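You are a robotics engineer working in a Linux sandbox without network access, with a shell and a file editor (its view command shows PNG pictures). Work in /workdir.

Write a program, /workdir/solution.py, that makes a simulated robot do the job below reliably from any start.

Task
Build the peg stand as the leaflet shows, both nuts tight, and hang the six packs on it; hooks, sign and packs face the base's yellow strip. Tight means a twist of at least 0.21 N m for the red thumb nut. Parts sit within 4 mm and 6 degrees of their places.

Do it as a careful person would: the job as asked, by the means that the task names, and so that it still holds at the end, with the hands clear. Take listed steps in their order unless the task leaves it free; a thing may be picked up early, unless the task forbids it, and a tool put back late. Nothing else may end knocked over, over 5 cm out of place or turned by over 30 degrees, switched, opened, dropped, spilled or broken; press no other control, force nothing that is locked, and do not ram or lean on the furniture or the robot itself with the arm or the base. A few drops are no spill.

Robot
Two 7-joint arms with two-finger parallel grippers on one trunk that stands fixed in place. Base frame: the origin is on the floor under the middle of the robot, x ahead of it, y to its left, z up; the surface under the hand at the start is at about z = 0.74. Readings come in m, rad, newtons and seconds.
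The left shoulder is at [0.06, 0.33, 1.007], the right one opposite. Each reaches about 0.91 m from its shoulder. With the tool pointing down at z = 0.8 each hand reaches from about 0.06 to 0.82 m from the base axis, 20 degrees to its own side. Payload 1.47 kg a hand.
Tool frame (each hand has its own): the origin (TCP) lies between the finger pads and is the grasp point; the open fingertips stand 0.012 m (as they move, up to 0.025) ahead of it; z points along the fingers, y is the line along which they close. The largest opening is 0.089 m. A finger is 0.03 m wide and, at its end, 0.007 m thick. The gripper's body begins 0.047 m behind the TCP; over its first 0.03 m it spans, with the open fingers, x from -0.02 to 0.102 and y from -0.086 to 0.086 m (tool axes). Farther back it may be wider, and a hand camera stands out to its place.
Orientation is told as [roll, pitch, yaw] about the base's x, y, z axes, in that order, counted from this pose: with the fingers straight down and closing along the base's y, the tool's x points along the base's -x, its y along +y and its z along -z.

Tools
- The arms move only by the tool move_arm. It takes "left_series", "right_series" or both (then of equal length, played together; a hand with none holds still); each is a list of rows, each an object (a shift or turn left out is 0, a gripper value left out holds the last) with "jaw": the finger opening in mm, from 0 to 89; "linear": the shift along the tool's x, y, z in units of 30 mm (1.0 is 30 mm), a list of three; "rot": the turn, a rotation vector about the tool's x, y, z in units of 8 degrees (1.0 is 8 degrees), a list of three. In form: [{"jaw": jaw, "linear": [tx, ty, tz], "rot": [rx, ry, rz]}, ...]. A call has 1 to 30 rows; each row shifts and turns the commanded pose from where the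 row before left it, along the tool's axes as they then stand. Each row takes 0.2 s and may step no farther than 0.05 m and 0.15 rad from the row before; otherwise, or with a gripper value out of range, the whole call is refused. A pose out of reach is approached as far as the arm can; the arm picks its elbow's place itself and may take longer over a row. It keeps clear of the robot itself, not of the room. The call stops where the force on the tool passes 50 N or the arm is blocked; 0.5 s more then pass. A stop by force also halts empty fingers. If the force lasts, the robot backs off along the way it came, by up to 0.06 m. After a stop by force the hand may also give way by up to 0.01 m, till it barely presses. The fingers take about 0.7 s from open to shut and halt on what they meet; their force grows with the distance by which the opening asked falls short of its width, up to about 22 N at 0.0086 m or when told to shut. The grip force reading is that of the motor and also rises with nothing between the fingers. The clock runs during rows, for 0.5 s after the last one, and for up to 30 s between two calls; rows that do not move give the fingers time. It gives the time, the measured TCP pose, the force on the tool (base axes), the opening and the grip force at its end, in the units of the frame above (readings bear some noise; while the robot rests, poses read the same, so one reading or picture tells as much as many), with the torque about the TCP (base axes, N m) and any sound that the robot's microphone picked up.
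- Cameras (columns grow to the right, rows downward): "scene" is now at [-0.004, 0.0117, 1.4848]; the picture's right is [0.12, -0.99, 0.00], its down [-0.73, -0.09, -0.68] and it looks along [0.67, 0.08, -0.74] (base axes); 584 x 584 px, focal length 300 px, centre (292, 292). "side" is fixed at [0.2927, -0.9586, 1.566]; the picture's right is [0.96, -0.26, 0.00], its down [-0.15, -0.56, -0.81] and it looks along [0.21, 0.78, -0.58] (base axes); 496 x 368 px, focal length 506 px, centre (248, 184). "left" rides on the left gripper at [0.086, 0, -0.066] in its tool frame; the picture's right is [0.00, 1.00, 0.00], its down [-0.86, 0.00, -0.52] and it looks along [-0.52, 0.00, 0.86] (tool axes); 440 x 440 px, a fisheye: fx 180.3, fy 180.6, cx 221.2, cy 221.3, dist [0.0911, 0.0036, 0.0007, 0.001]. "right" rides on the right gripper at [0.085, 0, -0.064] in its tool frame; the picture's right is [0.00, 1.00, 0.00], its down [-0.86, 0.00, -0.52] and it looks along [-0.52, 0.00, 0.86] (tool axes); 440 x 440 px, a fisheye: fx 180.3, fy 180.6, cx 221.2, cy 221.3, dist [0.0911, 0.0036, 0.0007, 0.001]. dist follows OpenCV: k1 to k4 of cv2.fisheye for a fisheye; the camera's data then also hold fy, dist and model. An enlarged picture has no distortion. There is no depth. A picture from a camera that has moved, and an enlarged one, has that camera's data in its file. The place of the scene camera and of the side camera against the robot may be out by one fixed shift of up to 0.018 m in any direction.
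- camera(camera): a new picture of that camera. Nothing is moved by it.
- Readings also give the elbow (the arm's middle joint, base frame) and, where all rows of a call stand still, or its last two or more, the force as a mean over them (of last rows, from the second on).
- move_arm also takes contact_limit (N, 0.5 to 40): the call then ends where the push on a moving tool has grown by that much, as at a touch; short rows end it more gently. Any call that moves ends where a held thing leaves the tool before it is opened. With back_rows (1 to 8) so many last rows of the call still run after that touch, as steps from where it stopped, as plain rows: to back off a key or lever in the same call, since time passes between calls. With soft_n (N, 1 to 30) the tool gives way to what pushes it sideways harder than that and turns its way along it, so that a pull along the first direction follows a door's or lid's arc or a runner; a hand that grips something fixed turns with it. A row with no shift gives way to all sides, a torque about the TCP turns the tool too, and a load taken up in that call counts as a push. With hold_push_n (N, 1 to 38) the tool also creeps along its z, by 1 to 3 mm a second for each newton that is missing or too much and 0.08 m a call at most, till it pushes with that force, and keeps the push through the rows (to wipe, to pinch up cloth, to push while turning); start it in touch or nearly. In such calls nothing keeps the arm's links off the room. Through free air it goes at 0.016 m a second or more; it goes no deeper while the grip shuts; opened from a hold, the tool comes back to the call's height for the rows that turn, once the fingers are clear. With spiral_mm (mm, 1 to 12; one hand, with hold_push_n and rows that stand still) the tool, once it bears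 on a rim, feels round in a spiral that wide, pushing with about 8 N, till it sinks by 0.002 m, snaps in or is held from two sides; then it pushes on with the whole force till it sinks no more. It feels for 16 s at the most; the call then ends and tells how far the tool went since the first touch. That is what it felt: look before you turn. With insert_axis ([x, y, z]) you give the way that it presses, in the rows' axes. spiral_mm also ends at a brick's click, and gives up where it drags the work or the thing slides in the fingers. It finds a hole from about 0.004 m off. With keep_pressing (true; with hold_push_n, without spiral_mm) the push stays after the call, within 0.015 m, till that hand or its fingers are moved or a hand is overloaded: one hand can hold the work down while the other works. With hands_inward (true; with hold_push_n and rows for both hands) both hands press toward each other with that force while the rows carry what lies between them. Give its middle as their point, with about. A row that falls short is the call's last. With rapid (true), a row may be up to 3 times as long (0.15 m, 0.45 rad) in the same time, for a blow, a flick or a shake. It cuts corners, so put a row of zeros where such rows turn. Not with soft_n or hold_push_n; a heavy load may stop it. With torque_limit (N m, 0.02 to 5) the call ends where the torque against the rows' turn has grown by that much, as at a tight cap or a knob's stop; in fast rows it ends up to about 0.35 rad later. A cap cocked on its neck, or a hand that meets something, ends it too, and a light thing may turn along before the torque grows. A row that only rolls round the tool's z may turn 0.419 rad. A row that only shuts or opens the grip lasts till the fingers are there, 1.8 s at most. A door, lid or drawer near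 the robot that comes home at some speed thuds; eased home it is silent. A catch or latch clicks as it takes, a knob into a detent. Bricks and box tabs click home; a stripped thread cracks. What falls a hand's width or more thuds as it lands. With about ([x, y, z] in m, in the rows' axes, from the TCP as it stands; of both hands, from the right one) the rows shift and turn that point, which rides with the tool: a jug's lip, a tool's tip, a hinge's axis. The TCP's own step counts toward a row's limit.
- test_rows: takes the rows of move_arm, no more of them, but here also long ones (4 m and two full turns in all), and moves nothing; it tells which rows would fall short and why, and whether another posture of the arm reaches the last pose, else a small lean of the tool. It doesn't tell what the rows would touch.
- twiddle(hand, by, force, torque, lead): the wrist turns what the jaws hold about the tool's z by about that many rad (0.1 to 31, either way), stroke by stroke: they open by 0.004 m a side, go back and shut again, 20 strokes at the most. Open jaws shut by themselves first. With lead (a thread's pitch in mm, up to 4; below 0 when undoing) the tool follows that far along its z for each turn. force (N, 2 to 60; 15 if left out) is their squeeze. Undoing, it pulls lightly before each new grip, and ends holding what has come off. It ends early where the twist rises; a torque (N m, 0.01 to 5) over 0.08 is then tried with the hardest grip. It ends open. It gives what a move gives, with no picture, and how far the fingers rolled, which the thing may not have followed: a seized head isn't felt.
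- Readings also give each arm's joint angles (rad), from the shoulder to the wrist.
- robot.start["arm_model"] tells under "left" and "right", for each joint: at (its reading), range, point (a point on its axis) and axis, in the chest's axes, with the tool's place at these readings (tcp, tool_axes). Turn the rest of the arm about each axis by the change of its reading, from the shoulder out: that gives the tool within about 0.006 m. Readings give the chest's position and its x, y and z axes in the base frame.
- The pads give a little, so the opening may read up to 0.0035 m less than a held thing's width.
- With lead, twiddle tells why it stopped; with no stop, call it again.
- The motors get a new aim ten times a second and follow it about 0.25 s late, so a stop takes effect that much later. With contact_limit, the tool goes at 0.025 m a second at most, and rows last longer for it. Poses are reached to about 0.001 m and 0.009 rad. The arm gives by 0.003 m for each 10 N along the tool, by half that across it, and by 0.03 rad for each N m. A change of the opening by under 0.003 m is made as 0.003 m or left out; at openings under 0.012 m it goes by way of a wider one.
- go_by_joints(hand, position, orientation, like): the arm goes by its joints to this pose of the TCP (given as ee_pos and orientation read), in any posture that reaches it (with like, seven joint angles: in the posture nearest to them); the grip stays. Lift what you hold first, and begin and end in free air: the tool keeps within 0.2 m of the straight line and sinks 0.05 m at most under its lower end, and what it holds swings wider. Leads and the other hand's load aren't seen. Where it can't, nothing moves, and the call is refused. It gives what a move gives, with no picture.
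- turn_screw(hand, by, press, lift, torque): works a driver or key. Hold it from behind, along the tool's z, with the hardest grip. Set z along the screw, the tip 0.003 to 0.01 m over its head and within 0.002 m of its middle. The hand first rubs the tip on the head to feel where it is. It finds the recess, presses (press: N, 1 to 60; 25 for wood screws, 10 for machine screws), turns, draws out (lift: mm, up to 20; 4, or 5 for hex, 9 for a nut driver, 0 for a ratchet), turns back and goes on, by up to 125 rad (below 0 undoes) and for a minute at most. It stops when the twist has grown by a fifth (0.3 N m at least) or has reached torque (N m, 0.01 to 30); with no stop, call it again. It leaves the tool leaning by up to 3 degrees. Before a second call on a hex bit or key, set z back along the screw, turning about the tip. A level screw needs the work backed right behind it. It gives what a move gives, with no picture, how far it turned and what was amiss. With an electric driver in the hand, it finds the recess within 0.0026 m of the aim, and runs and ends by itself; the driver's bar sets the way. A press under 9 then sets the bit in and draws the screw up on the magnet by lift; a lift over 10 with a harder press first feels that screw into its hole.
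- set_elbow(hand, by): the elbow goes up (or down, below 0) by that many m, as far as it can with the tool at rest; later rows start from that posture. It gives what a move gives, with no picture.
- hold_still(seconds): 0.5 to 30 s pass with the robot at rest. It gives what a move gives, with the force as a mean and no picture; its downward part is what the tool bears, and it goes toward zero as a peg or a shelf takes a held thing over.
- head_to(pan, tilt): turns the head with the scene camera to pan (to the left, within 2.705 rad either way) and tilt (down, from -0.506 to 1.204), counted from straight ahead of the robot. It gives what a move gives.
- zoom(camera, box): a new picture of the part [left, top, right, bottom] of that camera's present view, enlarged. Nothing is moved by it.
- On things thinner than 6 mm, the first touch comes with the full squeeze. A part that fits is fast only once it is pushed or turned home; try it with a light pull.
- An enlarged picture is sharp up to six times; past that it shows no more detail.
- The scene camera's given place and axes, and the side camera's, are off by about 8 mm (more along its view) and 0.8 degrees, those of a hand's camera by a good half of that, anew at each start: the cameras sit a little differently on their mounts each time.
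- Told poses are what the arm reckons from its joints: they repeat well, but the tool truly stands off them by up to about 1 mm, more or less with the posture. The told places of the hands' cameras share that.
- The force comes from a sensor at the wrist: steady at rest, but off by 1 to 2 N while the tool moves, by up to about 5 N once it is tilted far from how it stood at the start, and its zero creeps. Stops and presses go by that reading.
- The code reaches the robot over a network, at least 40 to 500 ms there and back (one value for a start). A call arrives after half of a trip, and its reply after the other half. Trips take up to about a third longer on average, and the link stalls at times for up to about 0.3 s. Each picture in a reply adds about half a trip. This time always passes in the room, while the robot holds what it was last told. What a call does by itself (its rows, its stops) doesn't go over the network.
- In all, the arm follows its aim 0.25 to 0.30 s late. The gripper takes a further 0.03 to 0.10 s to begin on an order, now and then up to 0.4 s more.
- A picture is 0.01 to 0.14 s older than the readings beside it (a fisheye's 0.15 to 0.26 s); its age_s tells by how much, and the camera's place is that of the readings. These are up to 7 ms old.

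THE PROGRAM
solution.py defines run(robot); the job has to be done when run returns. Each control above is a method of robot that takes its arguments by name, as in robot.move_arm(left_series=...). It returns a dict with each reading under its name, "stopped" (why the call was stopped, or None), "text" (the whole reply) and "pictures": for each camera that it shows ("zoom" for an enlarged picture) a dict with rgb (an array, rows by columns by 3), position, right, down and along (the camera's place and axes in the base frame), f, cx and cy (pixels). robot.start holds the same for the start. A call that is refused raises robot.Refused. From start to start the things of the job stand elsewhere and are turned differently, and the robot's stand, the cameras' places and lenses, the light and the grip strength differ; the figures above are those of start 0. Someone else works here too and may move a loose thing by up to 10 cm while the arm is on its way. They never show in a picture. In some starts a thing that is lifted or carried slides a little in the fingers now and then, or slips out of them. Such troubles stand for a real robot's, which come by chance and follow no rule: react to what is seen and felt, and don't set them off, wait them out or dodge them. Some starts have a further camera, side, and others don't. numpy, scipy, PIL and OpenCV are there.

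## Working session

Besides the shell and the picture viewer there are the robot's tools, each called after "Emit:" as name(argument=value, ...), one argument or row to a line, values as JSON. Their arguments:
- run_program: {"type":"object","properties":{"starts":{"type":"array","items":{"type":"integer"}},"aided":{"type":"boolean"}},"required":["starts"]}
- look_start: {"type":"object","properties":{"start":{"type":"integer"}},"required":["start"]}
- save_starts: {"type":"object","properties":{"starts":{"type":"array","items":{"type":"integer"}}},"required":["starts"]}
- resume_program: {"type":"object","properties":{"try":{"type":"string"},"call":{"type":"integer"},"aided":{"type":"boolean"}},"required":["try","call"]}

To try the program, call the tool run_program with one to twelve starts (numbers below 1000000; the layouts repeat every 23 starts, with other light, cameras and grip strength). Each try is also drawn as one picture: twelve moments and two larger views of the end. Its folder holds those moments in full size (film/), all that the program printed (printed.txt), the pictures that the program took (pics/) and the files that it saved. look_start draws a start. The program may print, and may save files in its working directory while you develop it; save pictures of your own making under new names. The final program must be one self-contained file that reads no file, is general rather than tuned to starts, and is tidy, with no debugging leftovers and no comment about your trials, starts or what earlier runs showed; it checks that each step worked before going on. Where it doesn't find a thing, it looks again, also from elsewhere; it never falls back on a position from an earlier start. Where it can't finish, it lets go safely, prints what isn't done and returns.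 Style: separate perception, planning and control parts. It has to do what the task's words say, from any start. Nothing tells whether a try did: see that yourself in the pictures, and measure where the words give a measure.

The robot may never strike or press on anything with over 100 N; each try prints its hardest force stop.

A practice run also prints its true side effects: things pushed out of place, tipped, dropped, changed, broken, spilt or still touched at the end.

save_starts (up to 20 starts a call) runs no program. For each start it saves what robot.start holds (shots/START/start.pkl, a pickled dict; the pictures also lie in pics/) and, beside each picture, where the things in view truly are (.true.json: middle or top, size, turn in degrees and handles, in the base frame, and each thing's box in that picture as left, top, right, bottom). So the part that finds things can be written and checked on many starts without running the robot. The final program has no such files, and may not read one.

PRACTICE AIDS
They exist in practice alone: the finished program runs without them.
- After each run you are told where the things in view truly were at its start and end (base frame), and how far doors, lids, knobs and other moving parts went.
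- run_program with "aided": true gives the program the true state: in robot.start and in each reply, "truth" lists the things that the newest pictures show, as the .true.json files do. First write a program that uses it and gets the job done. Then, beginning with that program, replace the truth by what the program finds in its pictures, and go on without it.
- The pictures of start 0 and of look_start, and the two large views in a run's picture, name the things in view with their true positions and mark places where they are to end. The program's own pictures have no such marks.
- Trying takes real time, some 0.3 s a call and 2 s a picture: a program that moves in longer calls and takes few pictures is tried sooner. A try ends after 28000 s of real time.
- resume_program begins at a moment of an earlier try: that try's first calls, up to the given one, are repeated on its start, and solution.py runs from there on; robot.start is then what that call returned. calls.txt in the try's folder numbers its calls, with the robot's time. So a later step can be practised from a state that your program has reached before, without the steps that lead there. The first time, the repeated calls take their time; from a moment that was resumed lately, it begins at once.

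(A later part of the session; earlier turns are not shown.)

```bash
cd /workdir && cat src/c_vision.py
```

```text
# ---------------------------------------------------------------------------
# Perception: pictures and fitting of shapes to their edges
# ---------------------------------------------------------------------------

# Hue, its spread and the least saturation. Rosy is red that may have a glare on it.
HUES = {'red': (1, 13, 0.45), 'rosy': (350, 26, 0.24), 'wood': (30, 12, 0.28), 'yellow': (53, 11, 0.5),
        'green': (128, 24, 0.33), 'blue': (220, 22, 0.36), 'pink': (335, 14, 0.24)}
DIRECTIONS = 8
WOBBLE = {'post': 1.0, 'hook': 2.5, 'pack': 2.0, 'nut': 9.0, 'leaflet': 2.0}


class Camera:
    """What has been learnt about a camera: the correction of its told pose and its reading of the grey table."""

    def __init__(self, name):
        self.name, self.mount, self.grey = name, np.eye(4), np.full(3, 125.0)


def ramp(values, level, width):
    return np.clip((values - level) / width + 0.5, 0, 1)


def picture_pose(picture):
    axes = np.column_stack([picture[k] for k in ('right', 'down', 'along')])
    return frame(picture['position'], turn(rotvec(axes)))


class View:
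    """One pinhole picture. `screens` are the parts of the robot that may hide things in it."""

    def __init__(self, camera, picture, screens=()):
        self.camera, self.screens = camera, list(screens)
        self.rgb = np.asarray(picture['rgb'], np.uint8)
        self.smooth = cv2.GaussianBlur(self.rgb.astype(np.float32), (0, 0), 0.8)
        self.told = picture_pose(picture)
        self.f = picture['f']
        self.centre = np.array([picture['cx'], picture['cy']]) - 0.5
        self.size = np.array(self.rgb.shape[1::-1])
        self.error = np.eye(4)
        self._colours = {}

    @property
    def pose(self):
        return self.told @ self.camera.mount @ self.error

    def project(self, points):
        points = np.asarray(points)
        x, y, z = apply(inverse(self.pose), points.reshape(-1, 3)).T
        scale = self.f / np.maximum(z, 1e-3)
        return np.stack([x * scale + self.centre[0], y * scale + self.centre[1]], 1).reshape(*points.shape[:-1], 2)

    def shows(self, pixels, margin=2):
        (u, v), (right, bottom) = np.moveaxis(pixels, -1, 0), self.size - 1 - margin
        return (u >= margin) & (v >= margin) & (u < right) & (v < bottom)

    def sample(self, pixels, image=None):
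        image = self.smooth if image is None else image
        listed = pixels.reshape(-1, 2).astype(np.float32)
        padded = np.vstack([listed, np.zeros((-len(listed) % 256 + 256, 2), np.float32)])
        values = cv2.remap(image, padded.reshape(-1, 256, 2), None, cv2.INTER_LINEAR,
                           borderMode=cv2.BORDER_REPLICATE)
        values = values.reshape((-1,) + image.shape[2:])[:len(listed)]
        return values.reshape(pixels.shape[:-1] + image.shape[2:])

    def hsv(self):
        return cv2.split(cv2.cvtColor((self.smooth / self.camera.grey).astype(np.float32), cv2.COLOR_RGB2HSV))

    def colour(self, name):
        """A picture of how clearly each pixel has the named colour, from 0 to 1."""
        if name not in self._colours:
            hue, saturation, value = self.hsv
            dull = 1 - ramp(saturation, 0.24, 0.1)
            if name in HUES:
                middle, width, least = HUES[name]
                off = np.abs((hue - middle + 180) % 360 - 180)
                share = (1 - ramp(off, width, 6)) * ramp(saturation, least, 0.12) * ramp(value, 0.2, 0.1)
            elif name == 'tinted':
                share = 1 - dull
            elif name == 'goods':
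                share = np.max([self.colour(colour) for colour in COLOURS], 0)
            elif name == 'white':
                share = dull * ramp(value, 1.17, 0.25)
            elif name == 'steel':
                share = dull * ramp(value, 0.45, 0.15)
            elif name == 'black':
                share = (1 - ramp(saturation, 0.4, 0.15)) * (1 - ramp(value, 0.6, 0.15))
            else:
                share = dull * ramp(value, 0.62, 0.1) * (1 - ramp(value, 1.35, 0.2))
            self._colours[name] = share.astype(np.float32)
        return self._colours[name]

    def edge_distances(self):
        """For each of the edge directions, how far each pixel lies from an edge that runs that way."""
        shade = cv2.GaussianBlur(400 * np.log(self.smooth + 40), (0, 0), 0.8)
        across, down = (cv2.Sobel(shade, cv2.CV_32F, *order) for order in ((1, 0), (0, 1)))
        edges = cv2.Canny(across.astype(np.int16), down.astype(np.int16), 35, 70, L2gradient=True) > 0
        angle = np.angle(((across + 1j * down) ** 2).sum(2)) / (2 * math.pi) * DIRECTIONS
        return [cv2.distanceTransform(np.uint8(~edges | (np.cos((angle - k) * 2 * math.pi / DIRECTIONS) < 0.75)),
                                      cv2.DIST_L2, 3) for k in range(DIRECTIONS)]

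    def glints(self):
        """How near each pixel is to a thin, colourless line that is brighter than both its sides, from 0 to 1."""
        lightness = np.log((self.smooth / self.camera.grey).min(2) + 0.2).astype(np.float32)
        ridges = cv2.morphologyEx(lightness, cv2.MORPH_TOPHAT, np.ones((7, 7), np.uint8))
        return cv2.dilate(ramp(ridges, 0.25, 0.2) * self.colour('steel'), np.ones((5, 5), np.uint8))

    def floor(self):
        """For each pixel, the point at which its line of sight meets the plane of the table."""
        pixels = np.dstack(np.meshgrid(*map(np.arange, self.size)))
        eye, axes = self.pose[:3, 3], self.pose[:3, :3]
        sight = (pixels - self.centre) / self.f @ axes[:, :2].T + axes[:, 2]
        return eye + sight * (TABLE_Z - eye[2]) / np.minimum(sight[..., 2:], -0.01)

    def changes(self, earlier):
        """How clearly each pixel differs from an earlier view of the same part of the scene, from 0 to 1."""
        return ramp(np.abs(np.log((self.smooth + 12) / (earlier.smooth + 12))).max(2), 0.17, 0.14)


def hidden(points, eye, bodies, grow):
    """Which points have one of the bodies between them and the eye."""
    blocked = np.zeros(len(points), bool)
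    sight = eye - points
    for body in bodies:
        to_middle = body.middle - points
        share = np.clip((to_middle * sight).sum(1) / (sight ** 2).sum(1), 0, 1)
        if not np.any(np.linalg.norm(to_middle - share[:, None] * sight, axis=1) < body.shape.radius + MM):
            continue
        to_local = inverse(body.pose)
        start = apply(to_local, points)[:, None]
        way = apply(to_local, eye) - start
        way[np.abs(way) < 1e-9] = 1e-9
        near = (body.shape.solids[:, 0] - grow - start) / way
        far = (body.shape.solids[:, 1] + grow - start) / way
        enter, leave = np.minimum(near, far).max(2), np.maximum(near, far).min(2)
        blocked |= ((enter < leave) & (leave > 0) & (enter < 1)).any(1)
    return blocked


class Outline:
    """The edge points of a body that a view should show, with their normals in the picture."""

    def __init__(self, body, view, others=(), margin=3):
        shape, eye = body.shape, view.pose[:3, 3]
        sideways = np.cross(shape.tangents, apply(inverse(body.pose), eye) - shape.points)
        sideways /= np.linalg.norm(sideways, axis=1, keepdims=True) + 1e-12
        local = shape.points + shape.radii[:, None] * sideways
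        world = apply(body.pose, local)
        pixels = view.project(world)
        depth = (world - eye) @ view.pose[:3, 2]
        along = view.project(apply(body.pose, local + 0.1 * MM * shape.tangents)) - pixels
        length = np.linalg.norm(along, axis=1) + 1e-12
        keep = np.flatnonzero(view.shows(pixels, margin) & (depth > 0.02)
                              & (length * depth / view.f > 0.025 * MM))
        keep = keep[~hidden(world[keep], eye, [body], -0.2 * MM)]
        keep = keep[~hidden(world[keep], eye, others, -0.3 * MM)]
        keep = keep[~hidden(world[keep], eye, view.screens, 0.0)]
        self.view, self.index = view, keep
        self.local, self.pixels, self.depth = local[keep], pixels[keep], depth[keep]
        self.normals = along[keep][:, ::-1] * (1, -1) / length[keep, None]
        self.scale = view.f / np.median(self.depth) if len(keep) else 0.0

    def jacobians(self, pose):
        """How the points move along their normals (px) with a twist of the body and of the camera."""
        to_camera = inverse(self.view.pose) @ pose
        seen = apply(to_camera, self.local)
        pull = np.c_[self.normals, -(self.normals * seen[:, :2]).sum(1) / seen[:, 2]] * self.view.f / seen[:, 2:]
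        own = pull @ to_camera[:3, :3]
        return np.c_[own, np.cross(self.local, own)], -np.c_[pull, np.cross(seen, pull)]

    def profiles(self, span):
        """The colour's slope, and how clear an edge that makes, at each pixel within span along the normals."""
        steps = np.arange(-span - 1, span + 2.0)
        lanes = self.normals[:, ::-1] * (1, -1)
        spots = self.pixels[:, None] + steps[None, :, None] * self.normals[:, None]
        colour = sum(self.view.sample(spots + k * lanes[:, None]) for k in (-1.5, 0, 1.5)) / 3
        slope = np.linalg.norm(colour[:, 2:] - colour[:, :-2], axis=2)
        return slope, slope / (slope + 6 + 0.1 * colour[:, 1:-1].mean(2))

    def find_edges(self, reach):
        """Offset along each normal to the likeliest edge within reach (px), and its clarity."""
        span = int(math.ceil(reach)) + 1
        steps = np.arange(-span, span + 1.0)
        slope, clarity = self.profiles(span)
        peak = (slope[:, 1:-1] >= slope[:, :-2]) & (slope[:, 1:-1] > slope[:, 2:])
        merit = peak * clarity[:, 1:-1] ** 2 * np.exp(-(steps[1:-1] / (reach + 0.5)) ** 2)
        best, rows = merit.argmax(1) + 1, np.arange(len(slope))
        low, top, high = (slope[rows, best + k] for k in (-1, 0, 1))
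        offset = steps[best] + np.clip(0.5 * (high - low) / (2 * top - low - high + 1e-6), -1, 1)
        return offset, ramp(clarity[rows, best], 0.5, 0.4) * (merit.max(1) > 0)


def play(x=0.0, y=0.0, z=0.0, roll=0.0, pitch=0.0, yaw=0.0, about=UP):
    """How far a pose may be off (mm, degrees) along and about the axes of a frame, as columns of twists."""
    twists = np.kron(np.eye(2), about[:3, :3])
    twists[:3, 3:] = np.cross(about[:3, 3], about[:3, :3].T).T
    return twists * (x * MM, y * MM, z * MM, roll * DEG, pitch * DEG, yaw * DEG)


def level_play(body, side, height=0.0):
    """Play of a thing that lies or stands somewhere and may be off sideways by so many mm."""
    yaw, lean = min(side * MM / body.shape.radius / DEG, 12), WOBBLE.get(body.kind, 0.0)
    return play(side, side, height, lean, lean, yaw, frame(body.shape.middle, body.pose[:3, :3].T))


MOUNT_PLAY = play(6, 6, 10, 0.8, 0.8, 0.8)
VIEW_PLAY = play(0.4, 0.4, 0.4, 0.05, 0.05, 0.05)


def fit(bodies, plays, views, others=(), cameras=(), reach=(1.5, 1.0, 0.6, 0.5), view_play=VIEW_PLAY):
    """Moves the bodies, the views and the mounts of the given cameras until the edges match.

    Each is drawn toward its pose at the call, as loosely as its play allows. `reach` is how far edges
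    are sought in each round (mm). Gives for each body the share of its edges that was found.
    """
    slots = ([(body, 'pose') for body in bodies] + [(view, 'error') for view in views]
             + [(camera, 'mount') for camera in cameras])
    plays = list(plays) + [view_play] * len(views) + [MOUNT_PLAY] * len(cameras)
    anchors = [body.pose for body in bodies] + [np.eye(4)] * (len(slots) - len(bodies))
    state = np.concatenate([np.linalg.pinv(p) @ twist_between(anchor, getattr(*slot))
                            for p, anchor, slot in zip(plays, anchors, slots)])
    support = np.zeros((len(bodies), 2))
    for metres in np.array(reach) * MM:
        blocks = []
        support[:] = 0
        for (i, body), (j, view) in itertools.product(enumerate(bodies), enumerate(views, len(bodies))):
            line = Outline(body, view, [b for b in list(bodies) + list(others) if b is not body])
            if len(line.index) < 4:
                continue
            pixels = max(metres * line.scale, 1.5)
            offset, clarity = line.find_edges(pixels)
            by_body, by_camera = line.jacobians(body.pose)
            columns = [(i, by_body), (j, by_camera)]
            columns += [(k, by_camera) for k, slot in enumerate(slots) if slot[0] is view.camera]
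            jacobian = np.zeros((len(offset), len(state)))
            for k, part in columns:
                jacobian[:, 6 * k:6 * k + 6] = part @ plays[k]
            weight = clarity / (0.25 + (0.15 * MM * line.scale) ** 2) * min(1.0, 40 / len(offset))
            blocks.append((jacobian, offset, weight, np.full(len(offset), max(pixels / 3, 0.6))))
            found = (clarity > 0.25) & (np.abs(offset) < max(1.3, 0.5 * MM * line.scale))
            support[i] += found.sum(), len(found)
        if not blocks:
            break
        jacobian, offset, weight, spread = (np.concatenate(part) for part in zip(*blocks))
        step = np.zeros(len(state))
        for widen in (2.0, 1.4, 1.0, 1.0):
            robust = weight / (1 + ((offset - jacobian @ step) / (widen * spread)) ** 2) ** 2
            normal = jacobian.T @ (jacobian * robust[:, None]) + np.eye(len(state))
            step = np.linalg.solve(normal, jacobian.T @ (robust * offset) - state)
        state += step
        for slot, p, part in zip(slots, plays, step.reshape(-1, 6)):
            setattr(*slot, nudged(getattr(*slot), p @ part))
    return support[:, 0] / np.maximum(support[:, 1], 12)


def likeness(shape, poses, views, others=None):
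    """How well the colours in the views agree with the shape at each pose, up to 1.

    With `others`, marks that they or the robot hide at the first pose are left out.
    """
    poses = np.reshape(poses, (-1, 4, 4)).astype(np.float32)
    colours, points, weights, faces, other_faces = (np.array(column) for column in zip(*shape.marks))
    always = ~faces.any(1)
    signed = np.column_stack([np.maximum(weights, 0), np.maximum(-weights, 0)])
    found, sought = np.zeros((2, len(poses), 2))
    for view, first in itertools.product(views, range(0, len(poses), 4000)):
        part = slice(first, first + 4000)
        axes, places = poses[part, :3, :3], poses[part, :3, 3]
        pixels = view.project(points @ axes.swapaxes(1, 2) + places[:, None])
        to_eye = np.einsum('nij,ni->nj', axes, view.pose[:3, 3] - places) - shape.middle
        counted = view.shows(pixels) & (always | ((to_eye @ faces.T > 0) != (to_eye @ other_faces.T > 0)))
        if others is not None:
            counted &= ~hidden(apply(poses[0], points), view.pose[:3, 3], list(others) + view.screens, -MM)
        shown = np.zeros(counted.shape)
        for name in set(colours):
            shown[:, colours == name] = view.sample(pixels[:, colours == name], view.colour(name))
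        found[part] += (shown * counted) @ signed
        sought[part] += counted @ signed
    return found / np.maximum(sought, 0.3 * signed.sum(0) + 1e-9) @ (1.0, -0.8)


SCATTER = np.vstack([np.zeros(6), np.random.default_rng(0).uniform(-1, 1, (2500, 6))])


def snap(body, freedom, views, others=(), rounds=3):
    """Tries poses all over the freedom, then ever closer round the best, and moves the body there."""
    others = [b for b in others if b is not body]
    for shrink in 0.4 ** np.arange(rounds):
        twists = shrink * SCATTER @ freedom.T
        merit, total = np.zeros(len(twists)), 1e-9
        for view in views:
            line = Outline(body, view, others)
            if len(line.index) < 4:
                continue
            moves = twists @ line.jacobians(body.pose)[0].T
            span = int(min(np.abs(moves).max(), 120)) + 2
            blur = max(moves.std() / 6, 1.0)
            profile = ramp(line.profiles(span)[1], 0.5, 0.4).astype(np.float32)
            profile = cv2.dilate(profile, np.ones((1, 2 * int(blur / 2) + 1), np.uint8))
            profile = cv2.GaussianBlur(profile, (2 * int(1.5 * blur) + 1, 1), blur / 2)
            columns = np.clip(np.rint(moves).astype(int) + span, 0, 2 * span)
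            merit += profile[np.arange(len(profile)), columns].sum(1)
            total += len(profile)
        poses = nudged(body.pose, twists)
        merit = merit / total - 0.01 * shrink * (SCATTER ** 2) @ freedom.any(0)
        best = np.argsort(-merit)[:400]
        body.pose = poses[best[np.argmax(merit[best] + 0.5 * likeness(body.shape, poses[best], views, others))]]


def refine(body, freedom, views, others):
    """Moves a body within the freedom to where it matches the views best. Gives its pose."""
    snap(body, freedom, views, others)
    fit([body], [freedom / 3], views, [b for b in others if b is not body], reach=(0.6, 0.5), view_play=play())
    return body.pose


def reconsider(body, near, far, views, others, margin, drops=(0.0,)):
    """Moves a body within the far play, but only to where it matches clearly better than within the near one.

    The far play is tried from as many starts as there are drops (m) below the body's pose.
    """
    others = [other for other in others if other is not body]
    believed, rivals = body.at(body.pose), [body.at(raised(body.pose, -drop)) for drop in drops]
    for rival in rivals:
        snap(rival, far, views, others)
    support, *supports = (fit([each], [near], views, others, view_play=play())[0] for each in (believed, *rivals))
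    if max(supports) > support + margin:
        body.pose = rivals[np.argmax(supports)].pose


def learn_grey(views, points):
    """Sets the camera's grey from the dull colours at these points of the table."""
    pixels = [view.project(points) for view in views]
    colours = np.vstack([view.sample(p[view.shows(p)]) for view, p in zip(views, pixels)])
    colours = colours[np.ptp(colours, axis=1) < 0.25 * colours.max(1)]
    order = np.argsort(colours.sum(1))
    views[0].camera.grey = np.median(colours[order[len(order) // 2:len(order) * 3 // 4]], axis=0)


def grid(xs, ys, step):
    x, y = np.meshgrid(np.arange(*xs, step), np.arange(*ys, step), indexing='ij')
    return np.stack([x.ravel(), y.ravel(), np.full(x.size, TABLE_Z)], 1)


def vote(shape, view, places, rests, claimed, count):
    """The likeliest distinct poses of a shape that rests at one of the places, but not in claimed pixels."""
    main = np.array([mark.point for mark in shape.marks if mark.weight > 0 and mark.colour == shape.colour])
    free = view.colour(shape.colour) * ~claimed
    steps = 4 * int(np.clip(shape.radius / 0.007, 4, 24))
    poses = [np.zeros((0, 4, 4))]
    size = 1 + 2 * int(0.4 * np.ptp(main, axis=0).max() * view.f / np.linalg.norm(view.pose[:3, 3] - places.mean(0)))
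    around = cv2.blur(free, (size, size))
    for rest in rests:
        repeats = shape.folds if abs(rest[2, 2]) > 0.99 else 1
        near = places[view.sample(view.project(places + apply(rest, main).mean(0) * EZ), around) > 0.03]
        for yaw in np.arange(steps // repeats) * 2 * math.pi / steps:
            turned = spin(EZ, yaw) @ rest
            pixels = view.project(near[:, None] + apply(turned, main[np.linspace(0, len(main) - 1, 7).astype(int)]))
            likely = near[(view.sample(pixels, free) * view.shows(pixels)).mean(1) > 0.45]
            poses.append(moved(np.tile(turned, (len(likely), 1, 1)), likely))
    poses = np.concatenate(poses)
    merit, chosen = likeness(shape, poses, [view]) + 0.12 * (poses[:, 2, 2] > 0.99), []
    middles = poses[:, :3, :3] @ shape.middle + poses[:, :3, 3]
    while len(chosen) < count and len(poses) and merit.max() > 0.2:
        best = merit.argmax()
        chosen.append(poses[best])
        alike = np.einsum('nij,ij->n', poses[:, :3, :3], poses[best, :3, :3]) > 2.4
        merit[alike & (np.linalg.norm(middles - middles[best], axis=1) < 0.025)] = 0
    return chosen


def silhouettes(view, bodies):
    """The pixels that the bodies cover."""
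    mask = np.zeros(view.rgb.shape[:2], np.uint8)
    for body in bodies:
        corners = apply(body.pose, body.shape.corners()).reshape(-1, 8, 3)
        for box in corners[((corners - view.pose[:3, 3]) @ view.pose[:3, 2]).min(1) > 0.01]:
            cv2.fillConvexPoly(mask, cv2.convexHull(np.rint(view.project(box)).astype(np.int32)), 1)
    return mask > 0


def grown(mask, pixels):
    return cv2.dilate(mask.astype(np.uint8), np.ones((2 * pixels + 1,) * 2, np.uint8)) > 0


def locate(shape, guess, views, others, side, height=0.0, rough=False):
    """A body of this shape fitted to the views near the guess, and how well it matches them, up to 1."""
    body = Body(shape, guess)
    if rough:
        snap(body, level_play(body, side, height), views, others, rounds=1)
    snap(body, level_play(body, side, height), views, others)
    support = fit([body], [level_play(body, side / 2, height / 2)], views, others, view_play=play())[0]
    merit = support if shape.colour == 'steel' else (support + 2 * likeness(shape, body.pose, views, others)[0]) / 3
    return body.at(shape.levelled(body.pose)), max(merit, support) if shape.kind == 'post' else merit


def free_play(shape, shift):
    """Play in all six ways that moves the shape's ends by about so many mm."""
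    extent = np.ptp(shape.corners(), axis=0)
    angles = np.minimum(2.5 * shift * MM / np.sqrt((extent ** 2).sum() - extent ** 2) / DEG, 20)
    return play(shift, shift, shift, *angles, frame(shape.middle))


class Stencil:
    """Compares very many poses of a shape at once with the edges in some views."""

    def __init__(self, shape, views, point, random):
        picks = random.permutation(len(shape.points))[:80]
        self.views, self.point = views, point
        self.points, self.tangents, self.radii = (
            column[picks].T.astype(np.float32) for column in (shape.points, shape.tangents, shape.radii))
        self.sides = Rotation.random(150, random_state=random).apply(EZ)
        self.in_sight = np.array([(self.radii != 0) | ~hidden(shape.points[picks], side, [Body(shape, UP)], -0.2 * MM)
                                  for side in self.sides])

    def match(self, poses, blur):
        """For each pose, how much nearer than by chance its edges lie to edges in the views, up to 1."""
        found, sought = np.zeros((2, len(poses)))
        for view in self.views:
            spread = max(blur * view.f / np.linalg.norm(view.pose[:3, 3] - self.point), 1.0)
            maps = [np.exp(-(distance / spread) ** 2) for distance in view.edge_distances]
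            maps = np.array([near - 0.6 * cv2.blur(near, (int(6 * spread) + 9,) * 2) for near in maps])
            for first in range(0, len(poses), 3000):
                part = slice(first, first + 3000)
                seen = (inverse(view.pose) @ poses[part]).astype(np.float32)
                x, y, z = (seen[:, :3, :3] @ self.points + seen[:, :3, 3:]).swapaxes(0, 1)
                dx, dy, dz = (seen[:, :3, :3] @ self.tangents).swapaxes(0, 1)
                du, dv = dx - x / z * dz, dy - y / z * dz
                length = np.hypot(du, dv) + 1e-6
                u = (x - dv / length * self.radii) / z * view.f + view.centre[0]
                v = (y + du / length * self.radii) / z * view.f + view.centre[1]
                way = np.rint(np.arctan2(du, -dv) * (DIRECTIONS / math.pi)).astype(int) % DIRECTIONS
                side = (-np.einsum('nij,ni->nj', seen[:, :3, :3], seen[:, :3, 3]) @ self.sides.T).argmax(1)
                weight = self.in_sight[side] * np.minimum(length, 1)
                pixels = (np.clip(c + 0.5, 0, size - 1).astype(int) for c, size in zip((v, u), view.size[::-1]))
                found[part] += (maps[(way, *pixels)] * weight).sum(1)
                sought[part] += weight.sum(1)
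        return found / (sought + 1e-9)


def scatter(shape, point, sight, random, count=250000):
    """Random poses of a thing that is seen along a line over a point of the floor; flat ones more often."""
    axes = Rotation.random(count, random_state=random).as_matrix()
    half_height = np.abs(axes[:, 2]) @ np.ptp(shape.corners(), axis=0) / 2
    heights = 0.8 * half_height + random.uniform(-0.015, 0.025, count)
    aside = random.normal(size=(count, 3)) * (1, 1, 0) * (4 * MM + shape.radius / 5)
    poses = np.tile(np.eye(4), (count, 1, 1))
    poses[:, :3, :3] = axes
    poses[:, :3, 3] = point + heights[:, None] * sight / sight[2] + aside - axes @ shape.middle
    return poses[random.random(count) < 0.1 + half_height.min() / half_height]


def any_pose(shape, views, point, others, novelty, random, guesses=()):
    """Finds a thing that lies anyhow near a point: random poses climb toward the best match.

    `novelty` rates points by how much the scene has changed there, and the guesses are tried as well.
    Gives the body and its merit.
    """
    stencil = Stencil(shape, views, point, random)
    inner = random.permutation([mark.point for mark in shape.marks if mark.weight > 0])[:16]

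    def merits(poses, blur):
        fresh = novelty(inner @ poses[:, :3, :3].swapaxes(1, 2) + poses[:, None, :3, 3]).mean(1)
        return 2 * stencil.match(poses, blur) + 0.5 * likeness(shape, poses, views) + 0.3 * fresh

    def sunk(poses, allowed):
        return np.maximum(-separation(poses, shape.solids, others + [TABLE], MM) - allowed, 0)

    poses = scatter(shape, point, unit(views[0].pose[:3, 3] - point), random)
    poses = poses[np.argsort(-merits(poses, 2 * MM + shape.radius / 14))]
    shifts = np.geomspace(2 + shape.radius / MM / 16, 0.8, 5)
    for keep, brood, shift in zip((2500, 1000, 300, 100, 40), (20, 30, 60, 100, 150), shifts):
        twists = random.normal(size=(keep, brood, 6)) * random.random((keep, brood, 1))
        twists[:, 0] = 0
        young = nudged(poses[:keep, None], twists @ free_play(shape, 1.3 * shift).T)
        merit = merits(young.reshape(-1, 4, 4), shift * MM).reshape(keep, brood)
        poses = young[np.arange(keep), merit.argmax(1)]
        poses = poses[np.argsort(30 * sunk(poses, (2 + shift) * MM) - merit.max(1))]
    found = []
    for pose in [*guesses, *poses]:
        if len(found) < 8 and all(np.abs(apply(pose - body.pose, inner)).max() > 3 * MM for body, _ in found):
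            body = Body(shape, pose)
            support = fit([body], [free_play(shape, 1.5)], views, others, view_play=play())[0]
            colour = support if shape.colour == 'steel' else likeness(shape, body.pose, views, others)[0]
            found.append((body, (2 * support + colour) / 3 - 20 * sunk(body.pose, 2 * MM)[0]))
    body, merit = found[np.argmax([merit + 0.06 * (k < len(guesses)) for k, (_, merit) in enumerate(found)])]
    return body.at(shape.levelled(body.pose)), merit
```

```bash
cd /workdir && cat src/d_world.py src/e_observer.py
```

```text
# ---------------------------------------------------------------------------
# Perception: what stands where
# ---------------------------------------------------------------------------

FIXTURES = ('board', 'tray', 'leaflet')
FLOORS = {'board': 12 * MM, 'tray': 4 * MM, 'base': SOCKET_FLOOR * MM}
HOMES = {'post': ('board', [mm(x, 80, 12) for x in (-45, 45)]),
         'hook': ('board', [mm(x, 0, 43) for x in (-60, 0, 60)]),
         'pack': ('tray', [mm(x, y, 4) for x, y in TRAY_PLACES])}
WORK_AREA = ((0.2, 0.95), (-0.6, 0.62))
SEARCH_DEPTH, SEARCH_HALF_WIDTH = 0.98, 0.72
CELL = 2.5 * MM
MAP_POINTS = grid(*WORK_AREA, CELL).reshape(len(np.arange(*WORK_AREA[0], CELL)), -1, 3)
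FOUND = 0.5
# How far off a part may be measured (mm, degrees) when it sits in its place, and when it is on its stud or hook at all.
SEATS = collections.defaultdict(lambda: ((4, 4, 4), 5), hook=((5, 5, 5), 8), pack=((5.6, 2.8, 5.6), 5))
PERCHES = {'nut': ((4, 4, 10), 12), 'pack': ((15, 50, 12), 181)}


class Mishap(Exception):
    """A step did not go as planned; the scene has to be looked at anew."""


class World:
    """What is known about the things on the table."""

    def __init__(self):
        self.bodies, self.last_seen, self.seatings = [], {}, collections.Counter()
        self.clutter, self.table_edge = np.zeros(MAP_POINTS.shape[:2], np.uint8), WORK_AREA[0][0]

    def one(self, kind):
        return next((body for body in self.bodies if body.kind == kind), None)

    def mounted(self, slot):
        if slot.host is None:
            return self.one('base')
        return next((body for body in self.bodies if body.slot is slot), None)

    def loose(self, shape):
        return [body for body in self.bodies if body.shape is shape and body.slot is None]

    def others(self, *left_out):
        return [body for body in self.bodies if body not in left_out]

    def forget(self, body):
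        """Gives up a belief, but remembers where to look for the thing."""
        self.bodies, self.last_seen[body.shape] = self.others(body), body

    def lacks(self, shape):
        wanted = max(1, sum(slot.shape is shape for slot in STEPS))
        return wanted - sum(body.shape is shape for body in self.bodies)

    def put_base(self, pose):
        """Moves the base together with all that is mounted on it."""
        base = self.one('base')
        shift = pose @ inverse(base.pose)
        for body in self.bodies:
            if body is base or body.slot:
                body.pose = shift @ body.pose

    def goal(self, slot):
        """Where a slot's part belongs, going by its host."""
        return self.mounted(slot.host).pose @ inverse(slot.host.pose) @ slot.pose

    def install(self, part, slot):
        part.pose, part.slot = self.goal(slot), slot

    def put_frame(self, pose):
        """Puts all that the posts carry where it would be with the base at this pose."""
        for body in self.bodies:
            if body.slot and body.kind != 'post':
                body.pose = pose @ body.slot.pose

    def misfit(self, part, slot):
        """How far a part's middle is from where it belongs, in the slot's axes, and how far it is turned."""
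        goal = self.goal(slot)
        offset = apply(inverse(goal), part.middle) - part.shape.middle
        if part.kind == 'nut':
            return offset, lean_of(part.pose)
        return offset, min(gap(goal, twin)[1] for twin in part.shape.twins(part.pose))

    def sits(self, part, slot, leniency=1.0):
        """Whether a part is in its place; the more often it was seated, the less is asked."""
        (offset, angle), (reach, turned) = self.misfit(part, slot), SEATS[part.kind]
        leniency += 0.18 * max(self.seatings[slot] - 1, 0) ** 2
        return np.linalg.norm(offset / MM / reach) < leniency and angle < leniency * turned * DEG

    def perched(self, slot):
        """The loose nut or pack that is already on the slot's stud or hook, if there is one."""
        for part in self.loose(slot.shape) if slot.shape.kind in PERCHES else ():
            (offset, angle), (reach, turned) = self.misfit(part, slot), PERCHES[part.kind]
            if np.all(np.abs(offset) / MM < reach) and angle < turned * DEG:
                return part
        return None

    def rigid(self, *kinds):
        """The mounted parts of these kinds as one body in the base's frame; and all other bodies."""
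        slots = [slot for slot in STEPS if slot.shape.kind in kinds and self.mounted(slot)]
        shape = Shape('stand')
        for slot in slots:
            shape.include(slot.shape, slot.pose[:3, 3])
        return Body(shape, self.one('base').pose), self.others(*map(self.mounted, slots))

    def homes(self, shape):
        """The places in which a part of this kind is supplied."""
        kind, places = HOMES.get(shape.kind, (None, ()))
        holder = self.one(kind)
        if holder is None:
            return []
        return [holder.pose @ place @ spin(EZ, math.pi * k) for place in places for k in range(holder.shape.folds)]

    def on_floor(self, points):
        """The points set onto the table, or onto the board, tray or base where these cover it."""
        points = np.array(points)
        points[:, 2] = TABLE_Z
        for body in self.bodies:
            if body.kind in FLOORS:
                local = apply(inverse(body.pose), points)[:, :2]
                low, high = body.shape.solids[0, :, :2]
                points[np.all((local > low) & (local < high), 1), 2] += FLOORS[body.kind]
        return points

    def room_map(self, bodies):
        """For each cell of the table, how far it lies from these bodies, from clutter and from the table's rim."""
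        taken = self.clutter.copy()
        for box in (box for body in bodies for box in body.corners.reshape(-1, 8, 3)):
            cv2.fillConvexPoly(taken, cv2.convexHull(np.stack(cells(box)[::-1], 1).astype(np.int32)), 1)
        return cv2.distanceTransform(1 - taken, cv2.DIST_L2, 5) * CELL


def cells(points):
    """The rows and columns of the table's map in which the points lie."""
    index = np.rint((points[..., :2] - MAP_POINTS[0, 0, :2]) / CELL).astype(int)
    return tuple(np.moveaxis(np.clip(index, 0, np.array(MAP_POINTS.shape[:2]) - 1), -1, 0))


class Survey:
    """Brings the world up to date from a picture of much of the table."""

    def __init__(self, world, view):
        self.world, self.view = world, view

    def discover(self):
        """Looks for all things but the nuts, which are too small for it; the large things first."""
        for kind in ('base', *FIXTURES):
            self.seek(SHAPES[kind])
        for at_home, shape in itertools.product((True, True, False), PARTS):
            if shape.kind not in ('hook', 'nut') or at_home:
                self.seek(shape, at_home)

    def update(self):
        """Follows things that have shifted a little, and forgets those that are gone from their places."""
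        world = self.world
        for body in [body for body in world.bodies if body.slot is None and self.exposed(body) > 0.5]:
            seen, merit = locate(body.shape, body.pose, [self.view], world.others(body), 7)
            shifted = merit > FOUND and np.abs(seen.corners - body.corners).max() > 5 * MM and body.kind != 'nut'
            if body.kind == 'base' and (shifted or merit < FOUND):
                world.put_base(seen.pose if shifted else self.base_anew())
            elif merit < 0.7 * FOUND:
                world.forget(body)
            elif shifted:
                body.pose = seen.pose
        if [kind for kind in FIXTURES if self.seek(SHAPES[kind]) and kind != 'leaflet']:
            for shape in PARTS:
                self.seek(shape, at_home=True)

    def base_anew(self):
        """Where the base is found when it is looked for all over the table."""
        rest = World()
        rest.bodies = [body for body in self.world.bodies if body.kind != 'base' and body.slot is None]
        Survey(rest, self.view).seek(SHAPES['base'])
        return (rest.one('base') or self.world.one('base')).pose

    def exposed(self, body):
        """The share of a body that the picture should show."""
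        points = apply(body.pose, body.shape.points[::4])
        screens = self.world.others(body) + self.view.screens
        return np.mean(self.view.shows(self.view.project(points))
                       & ~hidden(points, self.view.pose[:3, 3], screens, -MM))

    def seek(self, shape, at_home=False):
        """Adds missing things of a shape, from where they are supplied or from anywhere. Gives how many."""
        lacking, rough = self.world.lacks(shape), not at_home and shape.radius > 0.1
        guesses = [] if lacking <= 0 else self.homes(shape) if at_home else self.votes(shape)
        found = [locate(shape, guess, [self.view], self.world.bodies, 20 if rough else 9, rough=rough)
                 for guess in guesses if self.has_room(Body(shape, guess), 12 * MM)]
        for body, merit in sorted(found, key=lambda pair: 0.08 * min(lean_of(pair[0].pose), 1) - pair[1]):
            if merit > FOUND and self.world.lacks(shape) > 0 and self.has_room(body, 6 * MM):
                self.world.bodies.append(body)
        return lacking - self.world.lacks(shape)

    def has_room(self, body, overlap):
        """Whether the body could be there without sticking in another thing."""
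        others = [other for other in self.world.bodies if (body.kind, other.kind) != ('post', 'board')]
        return body.clearance(others) > -overlap and all(
            np.linalg.norm(other.middle - body.middle) > 0.015 for other in others)

    def homes(self, shape):
        homes = self.world.homes(shape)
        if shape.kind != 'pack':
            return homes
        return [home for home in homes if likeness(shape, home, [self.view], self.world.bodies)[0] > 0.2]

    def votes(self, shape):
        large = shape.kind in FIXTURES or shape.kind == 'base'
        xs, ys = WORK_AREA
        places = grid((xs[0], xs[1] + 0.2 * large), ys, (12 if large else 6) * MM)
        claims = [body for body in self.world.bodies if body.kind not in FLOORS or body.shape.colour == shape.colour]
        poses = vote(shape, self.view, places if large else self.world.on_floor(places), shape.rests,
                     silhouettes(self.view, claims + self.view.screens), 4 if large else 8)
        return poses + [pose @ spin(EZ, math.pi) for pose in poses[:1] if shape.kind == 'sign']

    def clues(self, shape, changed=0.0):
        """Points over which the picture shows the shape's colour unexplained, or newly; the clearest first."""
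        view, world = self.view, self.world
        known = grown(silhouettes(view, [body for body in world.bodies if body.kind not in FLOORS]), 3)
        large_clutter = grown(~grown(world.clutter == 0, 12), 16)[cells(view.floor)]
        static = (~known & ~large_clutter) * (view.glints if shape.colour == 'steel' else view.colour(shape.colour))
        x, y, _ = np.moveaxis(view.floor, -1, 0)
        searched = (x > world.table_edge) & (x < SEARCH_DEPTH) & (np.abs(y) < SEARCH_HALF_WIDTH)
        searched &= ~grown(silhouettes(view, view.screens), 10)
        signs = (changed * (1 - 0.75 * known) * view.colour(shape.colour) + 0.3 * static) * searched
        eye = view.pose[:3, 3]
        size = shape.radius * view.f * -view.pose[2, 2] / (eye[2] - TABLE_Z)
        signs = cv2.GaussianBlur(signs.astype(np.float32), (0, 0), 0.5 * size, borderType=cv2.BORDER_CONSTANT)
        while signs.max() > 0.02:
            column, row = cv2.minMaxLoc(signs)[3]
            cv2.circle(signs, (column, row), int(1.5 * size) + 1, 0, -1)
            foot = view.floor[row, column]
            ray = foot + np.outer(np.arange(0, 0.22, 0.002) / (eye[2] - TABLE_Z), eye - foot)
            floor = ray[np.argmax(ray[:, 2] >= world.on_floor(ray)[:, 2])]
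            top = ray[np.argmin(hidden(ray, eye, world.bodies, 0.0))]
            yield from [floor, top] if top[2] > floor[2] + 0.03 else [floor]

    def map_clutter(self):
        """Marks the cells that are not bare table, though no known thing covers them, and all before its edge."""
        pixels = self.view.project(MAP_POINTS)
        known = grown(silhouettes(self.view, self.world.bodies), 7)
        clutter = self.view.sample(pixels, self.view.colour('table') + known) < 0.5
        clutter = cv2.morphologyEx(clutter.astype(np.uint8), cv2.MORPH_OPEN, np.ones((2, 2), np.uint8))
        middle = np.abs(MAP_POINTS[0, :, 1]) < 0.25
        nearest = min(cells(body.corners)[0].min() for body in self.world.bodies)
        edge = max(np.flatnonzero(clutter[:nearest, middle].mean(1) > 0.4), default=0)
        clutter[:edge + 3] = clutter[-1] = clutter[:, [0, -1]] = 1
        self.world.clutter, self.world.table_edge = clutter, MAP_POINTS[edge, 0, 0]


# How far a held thing is usually off in the fingers, and how far it may be: shift (mm) and pivot (degrees).
IN_HAND = {'post': ((0.8, 0.7), (3, 6)), 'bar': ((1.2, 1.0), (3, 1.5)), 'sign': ((1.2, 1.0), (3, 1.5)),
           'hook': ((0.4, 0.3), (3, 6)), 'nut': ((0.2, 0.5), (3, 6)), 'pack': ((0.2, 0.3), (1, 2))}
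HOOK_PLAY, STUD_PLAY = play(0.8, 0, 0.5, 0.7, 0.3, 0.7), play(1.4, 1.4)
SLIDES = np.array([0, 7, 14, 21]) * MM


class Observer:
    """Takes the pictures and measures things in them."""

    def __init__(self, rig, world):
        self.rig, self.world = rig, world
        self.cameras = {name: Camera(name) for name in ('scene', 'left', 'right')}
        self.overview = self.table = None
        self.complete_in = {}
        self.random = np.random.default_rng(0)

    def hand_view(self, arm, points, margin):
        """An enlarged picture of the points from a hand's camera, or None if they lie outside its field."""
        camera, lens = self.cameras[arm.name], arm.lens
        local = apply(inverse(arm.pose @ arm.eye @ camera.mount), np.reshape(points, (-1, 3)))
        sideways = np.linalg.norm(local[:, :2], axis=1, keepdims=True) + 1e-9
        angle = np.arctan2(sideways, local[:, 2:])
        bent = angle * np.polyval([*lens['dist'][::-1], 1], np.minimum(angle, 1.2) ** 2)
        if angle.min() > 62 * DEG:
            return None
        pixels = lens['f'] * bent * local[:, :2] / sideways + (lens['cx'], lens['cy'])
        size = lens['rgb'].shape[0]
        box = square_box(pixels, size, lens['f'] * margin / np.linalg.norm(local, axis=1).min(), 0.3 * size, 0.1 * size)
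        fingers = Body(hand_shape(round(arm.width), whole=False), arm.pose)
        return View(camera, self.rig.zoom(arm.name, box), [fingers])

    def scene_view(self, point, margin):
        """An enlarged picture of a point from the head, or None if the robot hides all of it."""
        eye, screens = self.overview.pose[:3, 3], self.rig.limbs()
        if hidden(point + 0.6 * margin * np.array([0 * EX, EX, -EX, EY, -EY]), eye, screens, 0.0).all():
            return None
        size = self.overview.size[0]
        box = square_box(self.overview.project([point]), size, self.overview.f * margin / np.linalg.norm(eye - point))
        return View(self.cameras['scene'], self.rig.zoom('scene', box), screens)

    def table_view(self):
        """The whole work area, put together from two enlarged pictures."""
        (near, far), _ = WORK_AREA
        (u, top), (_, bottom) = self.overview.project([(far, 0, TABLE_Z + 0.15), (near, 0, TABLE_Z)])
        side = min(bottom - top, self.overview.size[0] / 2.2)
        left, right = (self.rig.zoom('scene', (x, top, x + side, top + side)) for x in (u - side, u))
        rgb = np.hstack([left['rgb'], right['rgb']])
        return View(self.cameras['scene'], {**left, 'rgb': rgb}, self.rig.limbs())

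    def first_survey(self):
        """Finds things roughly, while the cameras' mounts are not known yet."""
        self.world.bodies = []
        for camera in self.cameras.values():
            camera.mount = np.eye(4)
        self.overview = View(self.cameras['scene'], self.rig.picture('scene'))
        self.table = self.table_view()
        learn_grey([self.table], grid((0.45, 0.8), (-0.25, 0.25), 0.01))
        Survey(self.world, self.table).discover()

    def calibrate(self, hand_views):
        """Learns how each camera truly sits from what they all see of the base, and finds things anew."""
        base = self.world.one('base')
        for name in ('left', 'right'):
            learn_grey([view for view in hand_views if view.camera.name == name],
                       base.position + grid((-0.3, 0.15), (-0.25, 0.25), 0.01) * (1, 1, 0))
        views, cameras = [self.table, *hand_views], list(self.cameras.values())
        for view in views:
            seen, others = base.at(base.pose), self.world.others(base)
            snap(seen, play(35, 35, yaw=3), [view], others)
            snap(seen, play(5, 5, 12, 1, 1, 1), [view], others)
            fit([seen], [play(10, 10, 10, 1, 1, 1)], [view], others, reach=(3, 2, 1, 1), view_play=play())
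            view.error = inverse(view.pose) @ base.pose @ inverse(seen.pose) @ view.pose
        fit([base], [play(30, 30, yaw=3)], views, self.world.others(base), cameras, reach=(1.5, 1.5, 1, 1))
        for _ in range(2):
            self.world.bodies = [base]
            Survey(self.world, self.table).discover()
            marks = [body for body in self.world.bodies if body.kind in ('base', 'bar', 'sign', 'board')]
            support = fit(marks, [level_play(body, 6) for body in marks], views, self.world.others(*marks), cameras,
                          reach=(3, 2, 1.2, 0.8, 0.6))
        self.complete_in = dict.fromkeys(PARTS, self.table)
        return support[0] > 0.35

    def map_clutter(self):
        Survey(self.world, self.table).map_clutter()

    def survey(self):
        self.table = self.table_view()
        Survey(self.world, self.table).update()
        self.complete_in.update({shape: self.table for shape in PARTS if not self.world.lacks(shape)})

    def head_clues(self, shape):
        """Where a missing part may be, going by the head's picture and by where it was last."""
        clues = list(itertools.islice(
            Survey(self.world, self.table).clues(shape, self.table.changes(self.complete_in[shape])), 4))
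        if last := self.world.last_seen.get(shape):
            sight = self.table.pose[:3, 3] - last.middle
            clues.insert(int(last.strayed), last.middle - sight / sight[2] * np.ptp(last.corners[:, 2]) / 2)
        return clues

    def hand_clues(self, arm, shape, point):
        view = self.hand_view(arm, point, 0.3)
        return list(itertools.islice(Survey(self.world, view).clues(shape), 2)) if view else []

    def study(self, shape, point, views):
        """Looks in several views for a part that lies anyhow near a point. Gives whether it is there."""
        changed, others = self.table.changes(self.complete_in[shape]), self.world.bodies
        last = self.world.last_seen.get(shape)
        guesses = [locate(shape, last.pose, views, others, 10, 4)[0].pose] if last else []

        def novelty(points):
            return self.table.sample(self.table.project(points), changed)

        body, merit = any_pose(shape, views, point, others, novelty, self.random, guesses)
        if merit > 0.9 * FOUND:
            self.world.bodies.append(body)
            self.world.last_seen.pop(shape, None)
        return merit > 0.9 * FOUND

    def close_views(self, arm, points, margin):
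        """Pictures of each point from the hand and from the head, as far as they see it."""
        views = [view for point in points
                 for view in (self.hand_view(arm, point, margin), self.scene_view(point, margin))]
        return [view for view in views if view]

    def inspect(self, arm, body):
        """Measures a loose thing from close by."""
        views = [self.hand_view(arm, body.corners, 0.014)]
        if body.shape.radius > 0.1:
            views.append(self.scene_view(body.middle, body.shape.radius + 0.02))
        seen, merit = locate(body.shape, body.pose, [view for view in views if view], self.world.others(body), 8, 0.5)
        if merit < 0.8 * FOUND:
            raise Mishap(f'the {body.kind} is not where it was')
        body.pose = seen.pose

    def examine(self, arm, views):
        """Finds out whether the held thing has slid in the fingers. Gives the play that it then has."""
        held = arm.held
        pads = inverse(held.pose) @ arm.pose @ mm(z=fingertip(arm.grip.width) - 6)
        downward = frame(axes=held.pose[:3, :3].T)
        (shift, pivot), (far_shift, far_pivot) = IN_HAND[held.kind]
        near = play(shift, 0.15, 0, 0.2, pivot, 0.2, pads) + play(z=shift / 2, about=downward)
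        far = play(far_shift, 0.3, 0, 0.4, far_pivot, 0.4, pads) + play(z=4.5, about=downward)
        reconsider(held, near, far, views, self.world.bodies, 0.12, SLIDES)
        arm.offset = inverse(arm.pose) @ held.pose
        return near

    def align(self, arm, slot):
        """Measures the stand and the held part together. Gives the pose in which the part belongs."""
        world, held = self.world, arm.held
        stand, others = world.rigid('base', 'post', 'bar', 'sign')
        views = self.close_views(arm, apply(world.goal(slot), slot.foci), 0.05)
        if held.kind in ('post', 'pack'):
            views.append(self.hand_view(arm, arm.pose[:3, 3], 0.035))
        in_hand = self.examine(arm, views)
        whole = [view for view in [self.scene_view(stand.middle, 0.19)] if view]
        if held.kind == 'pack':
            reconsider(stand, level_play(stand, 1.2), level_play(stand, 8), whole, others, 0.2)
            fit([held], [in_hand], views, world.others(held))
        else:
            reconsider(stand, level_play(stand, 1.2), level_play(stand, 8), views + whole, others, 0.15)
            support = fit([stand, held], [level_play(stand, 1.2), in_hand], views, [b for b in others if b is not held])
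            if min(support) < 0.2:
                raise Mishap(f'the {slot.name} and its place are not to be seen together')
        arm.offset = inverse(arm.pose) @ held.pose
        world.put_base(stand.pose)
        if held.kind == 'pack':
            world.put_frame(stand.pose)
            refine(world.mounted(slot.host), HOOK_PLAY, views, world.bodies)
        elif slot.host.host:
            self.measure_frame(views + whole)
        if held.kind == 'nut':
            return refine(Body(STUD, world.goal(slot)), STUD_PLAY, views, [held])
        return world.goal(slot)

    def measure_frame(self, views):
        """Measures the top of the stand by itself: tightening a nut can make the posts lean in their sockets."""
        top, others = self.world.rigid('bar', 'sign')
        lean = 3 if any(body.slot and body.kind == 'nut' for body in others) else 1
        self.world.put_frame(refine(top, level_play(top, lean), views, others))

    def seen_in(self, arm, part, slot):
        """The part as it is seen at its slot, and how well it matches there."""
        goal = self.world.goal(slot)
        views = self.close_views(arm, [apply(goal, part.shape.middle)], min(part.shape.radius + 0.015, 0.16))
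        side, height = (1.5, 8) if part.kind == 'nut' else (6, 2)
        return locate(part.shape, goal, views, self.world.others(part), side, height)


def square_box(pixels, size, margin, largest=math.inf, border=0.0):
    """A square round the pixels that lies inside the border of a picture of this size."""
    low, high = np.clip([pixels.min(0), pixels.max(0)], border, size - border)
    half = float(np.clip((high - low).max() / 2 + margin, size / 12, min(largest, size / 2 - border)))
    middle = np.clip((low + high) / 2, half + border, size - half - border)
    return (*(middle - half), *(middle + half))
```

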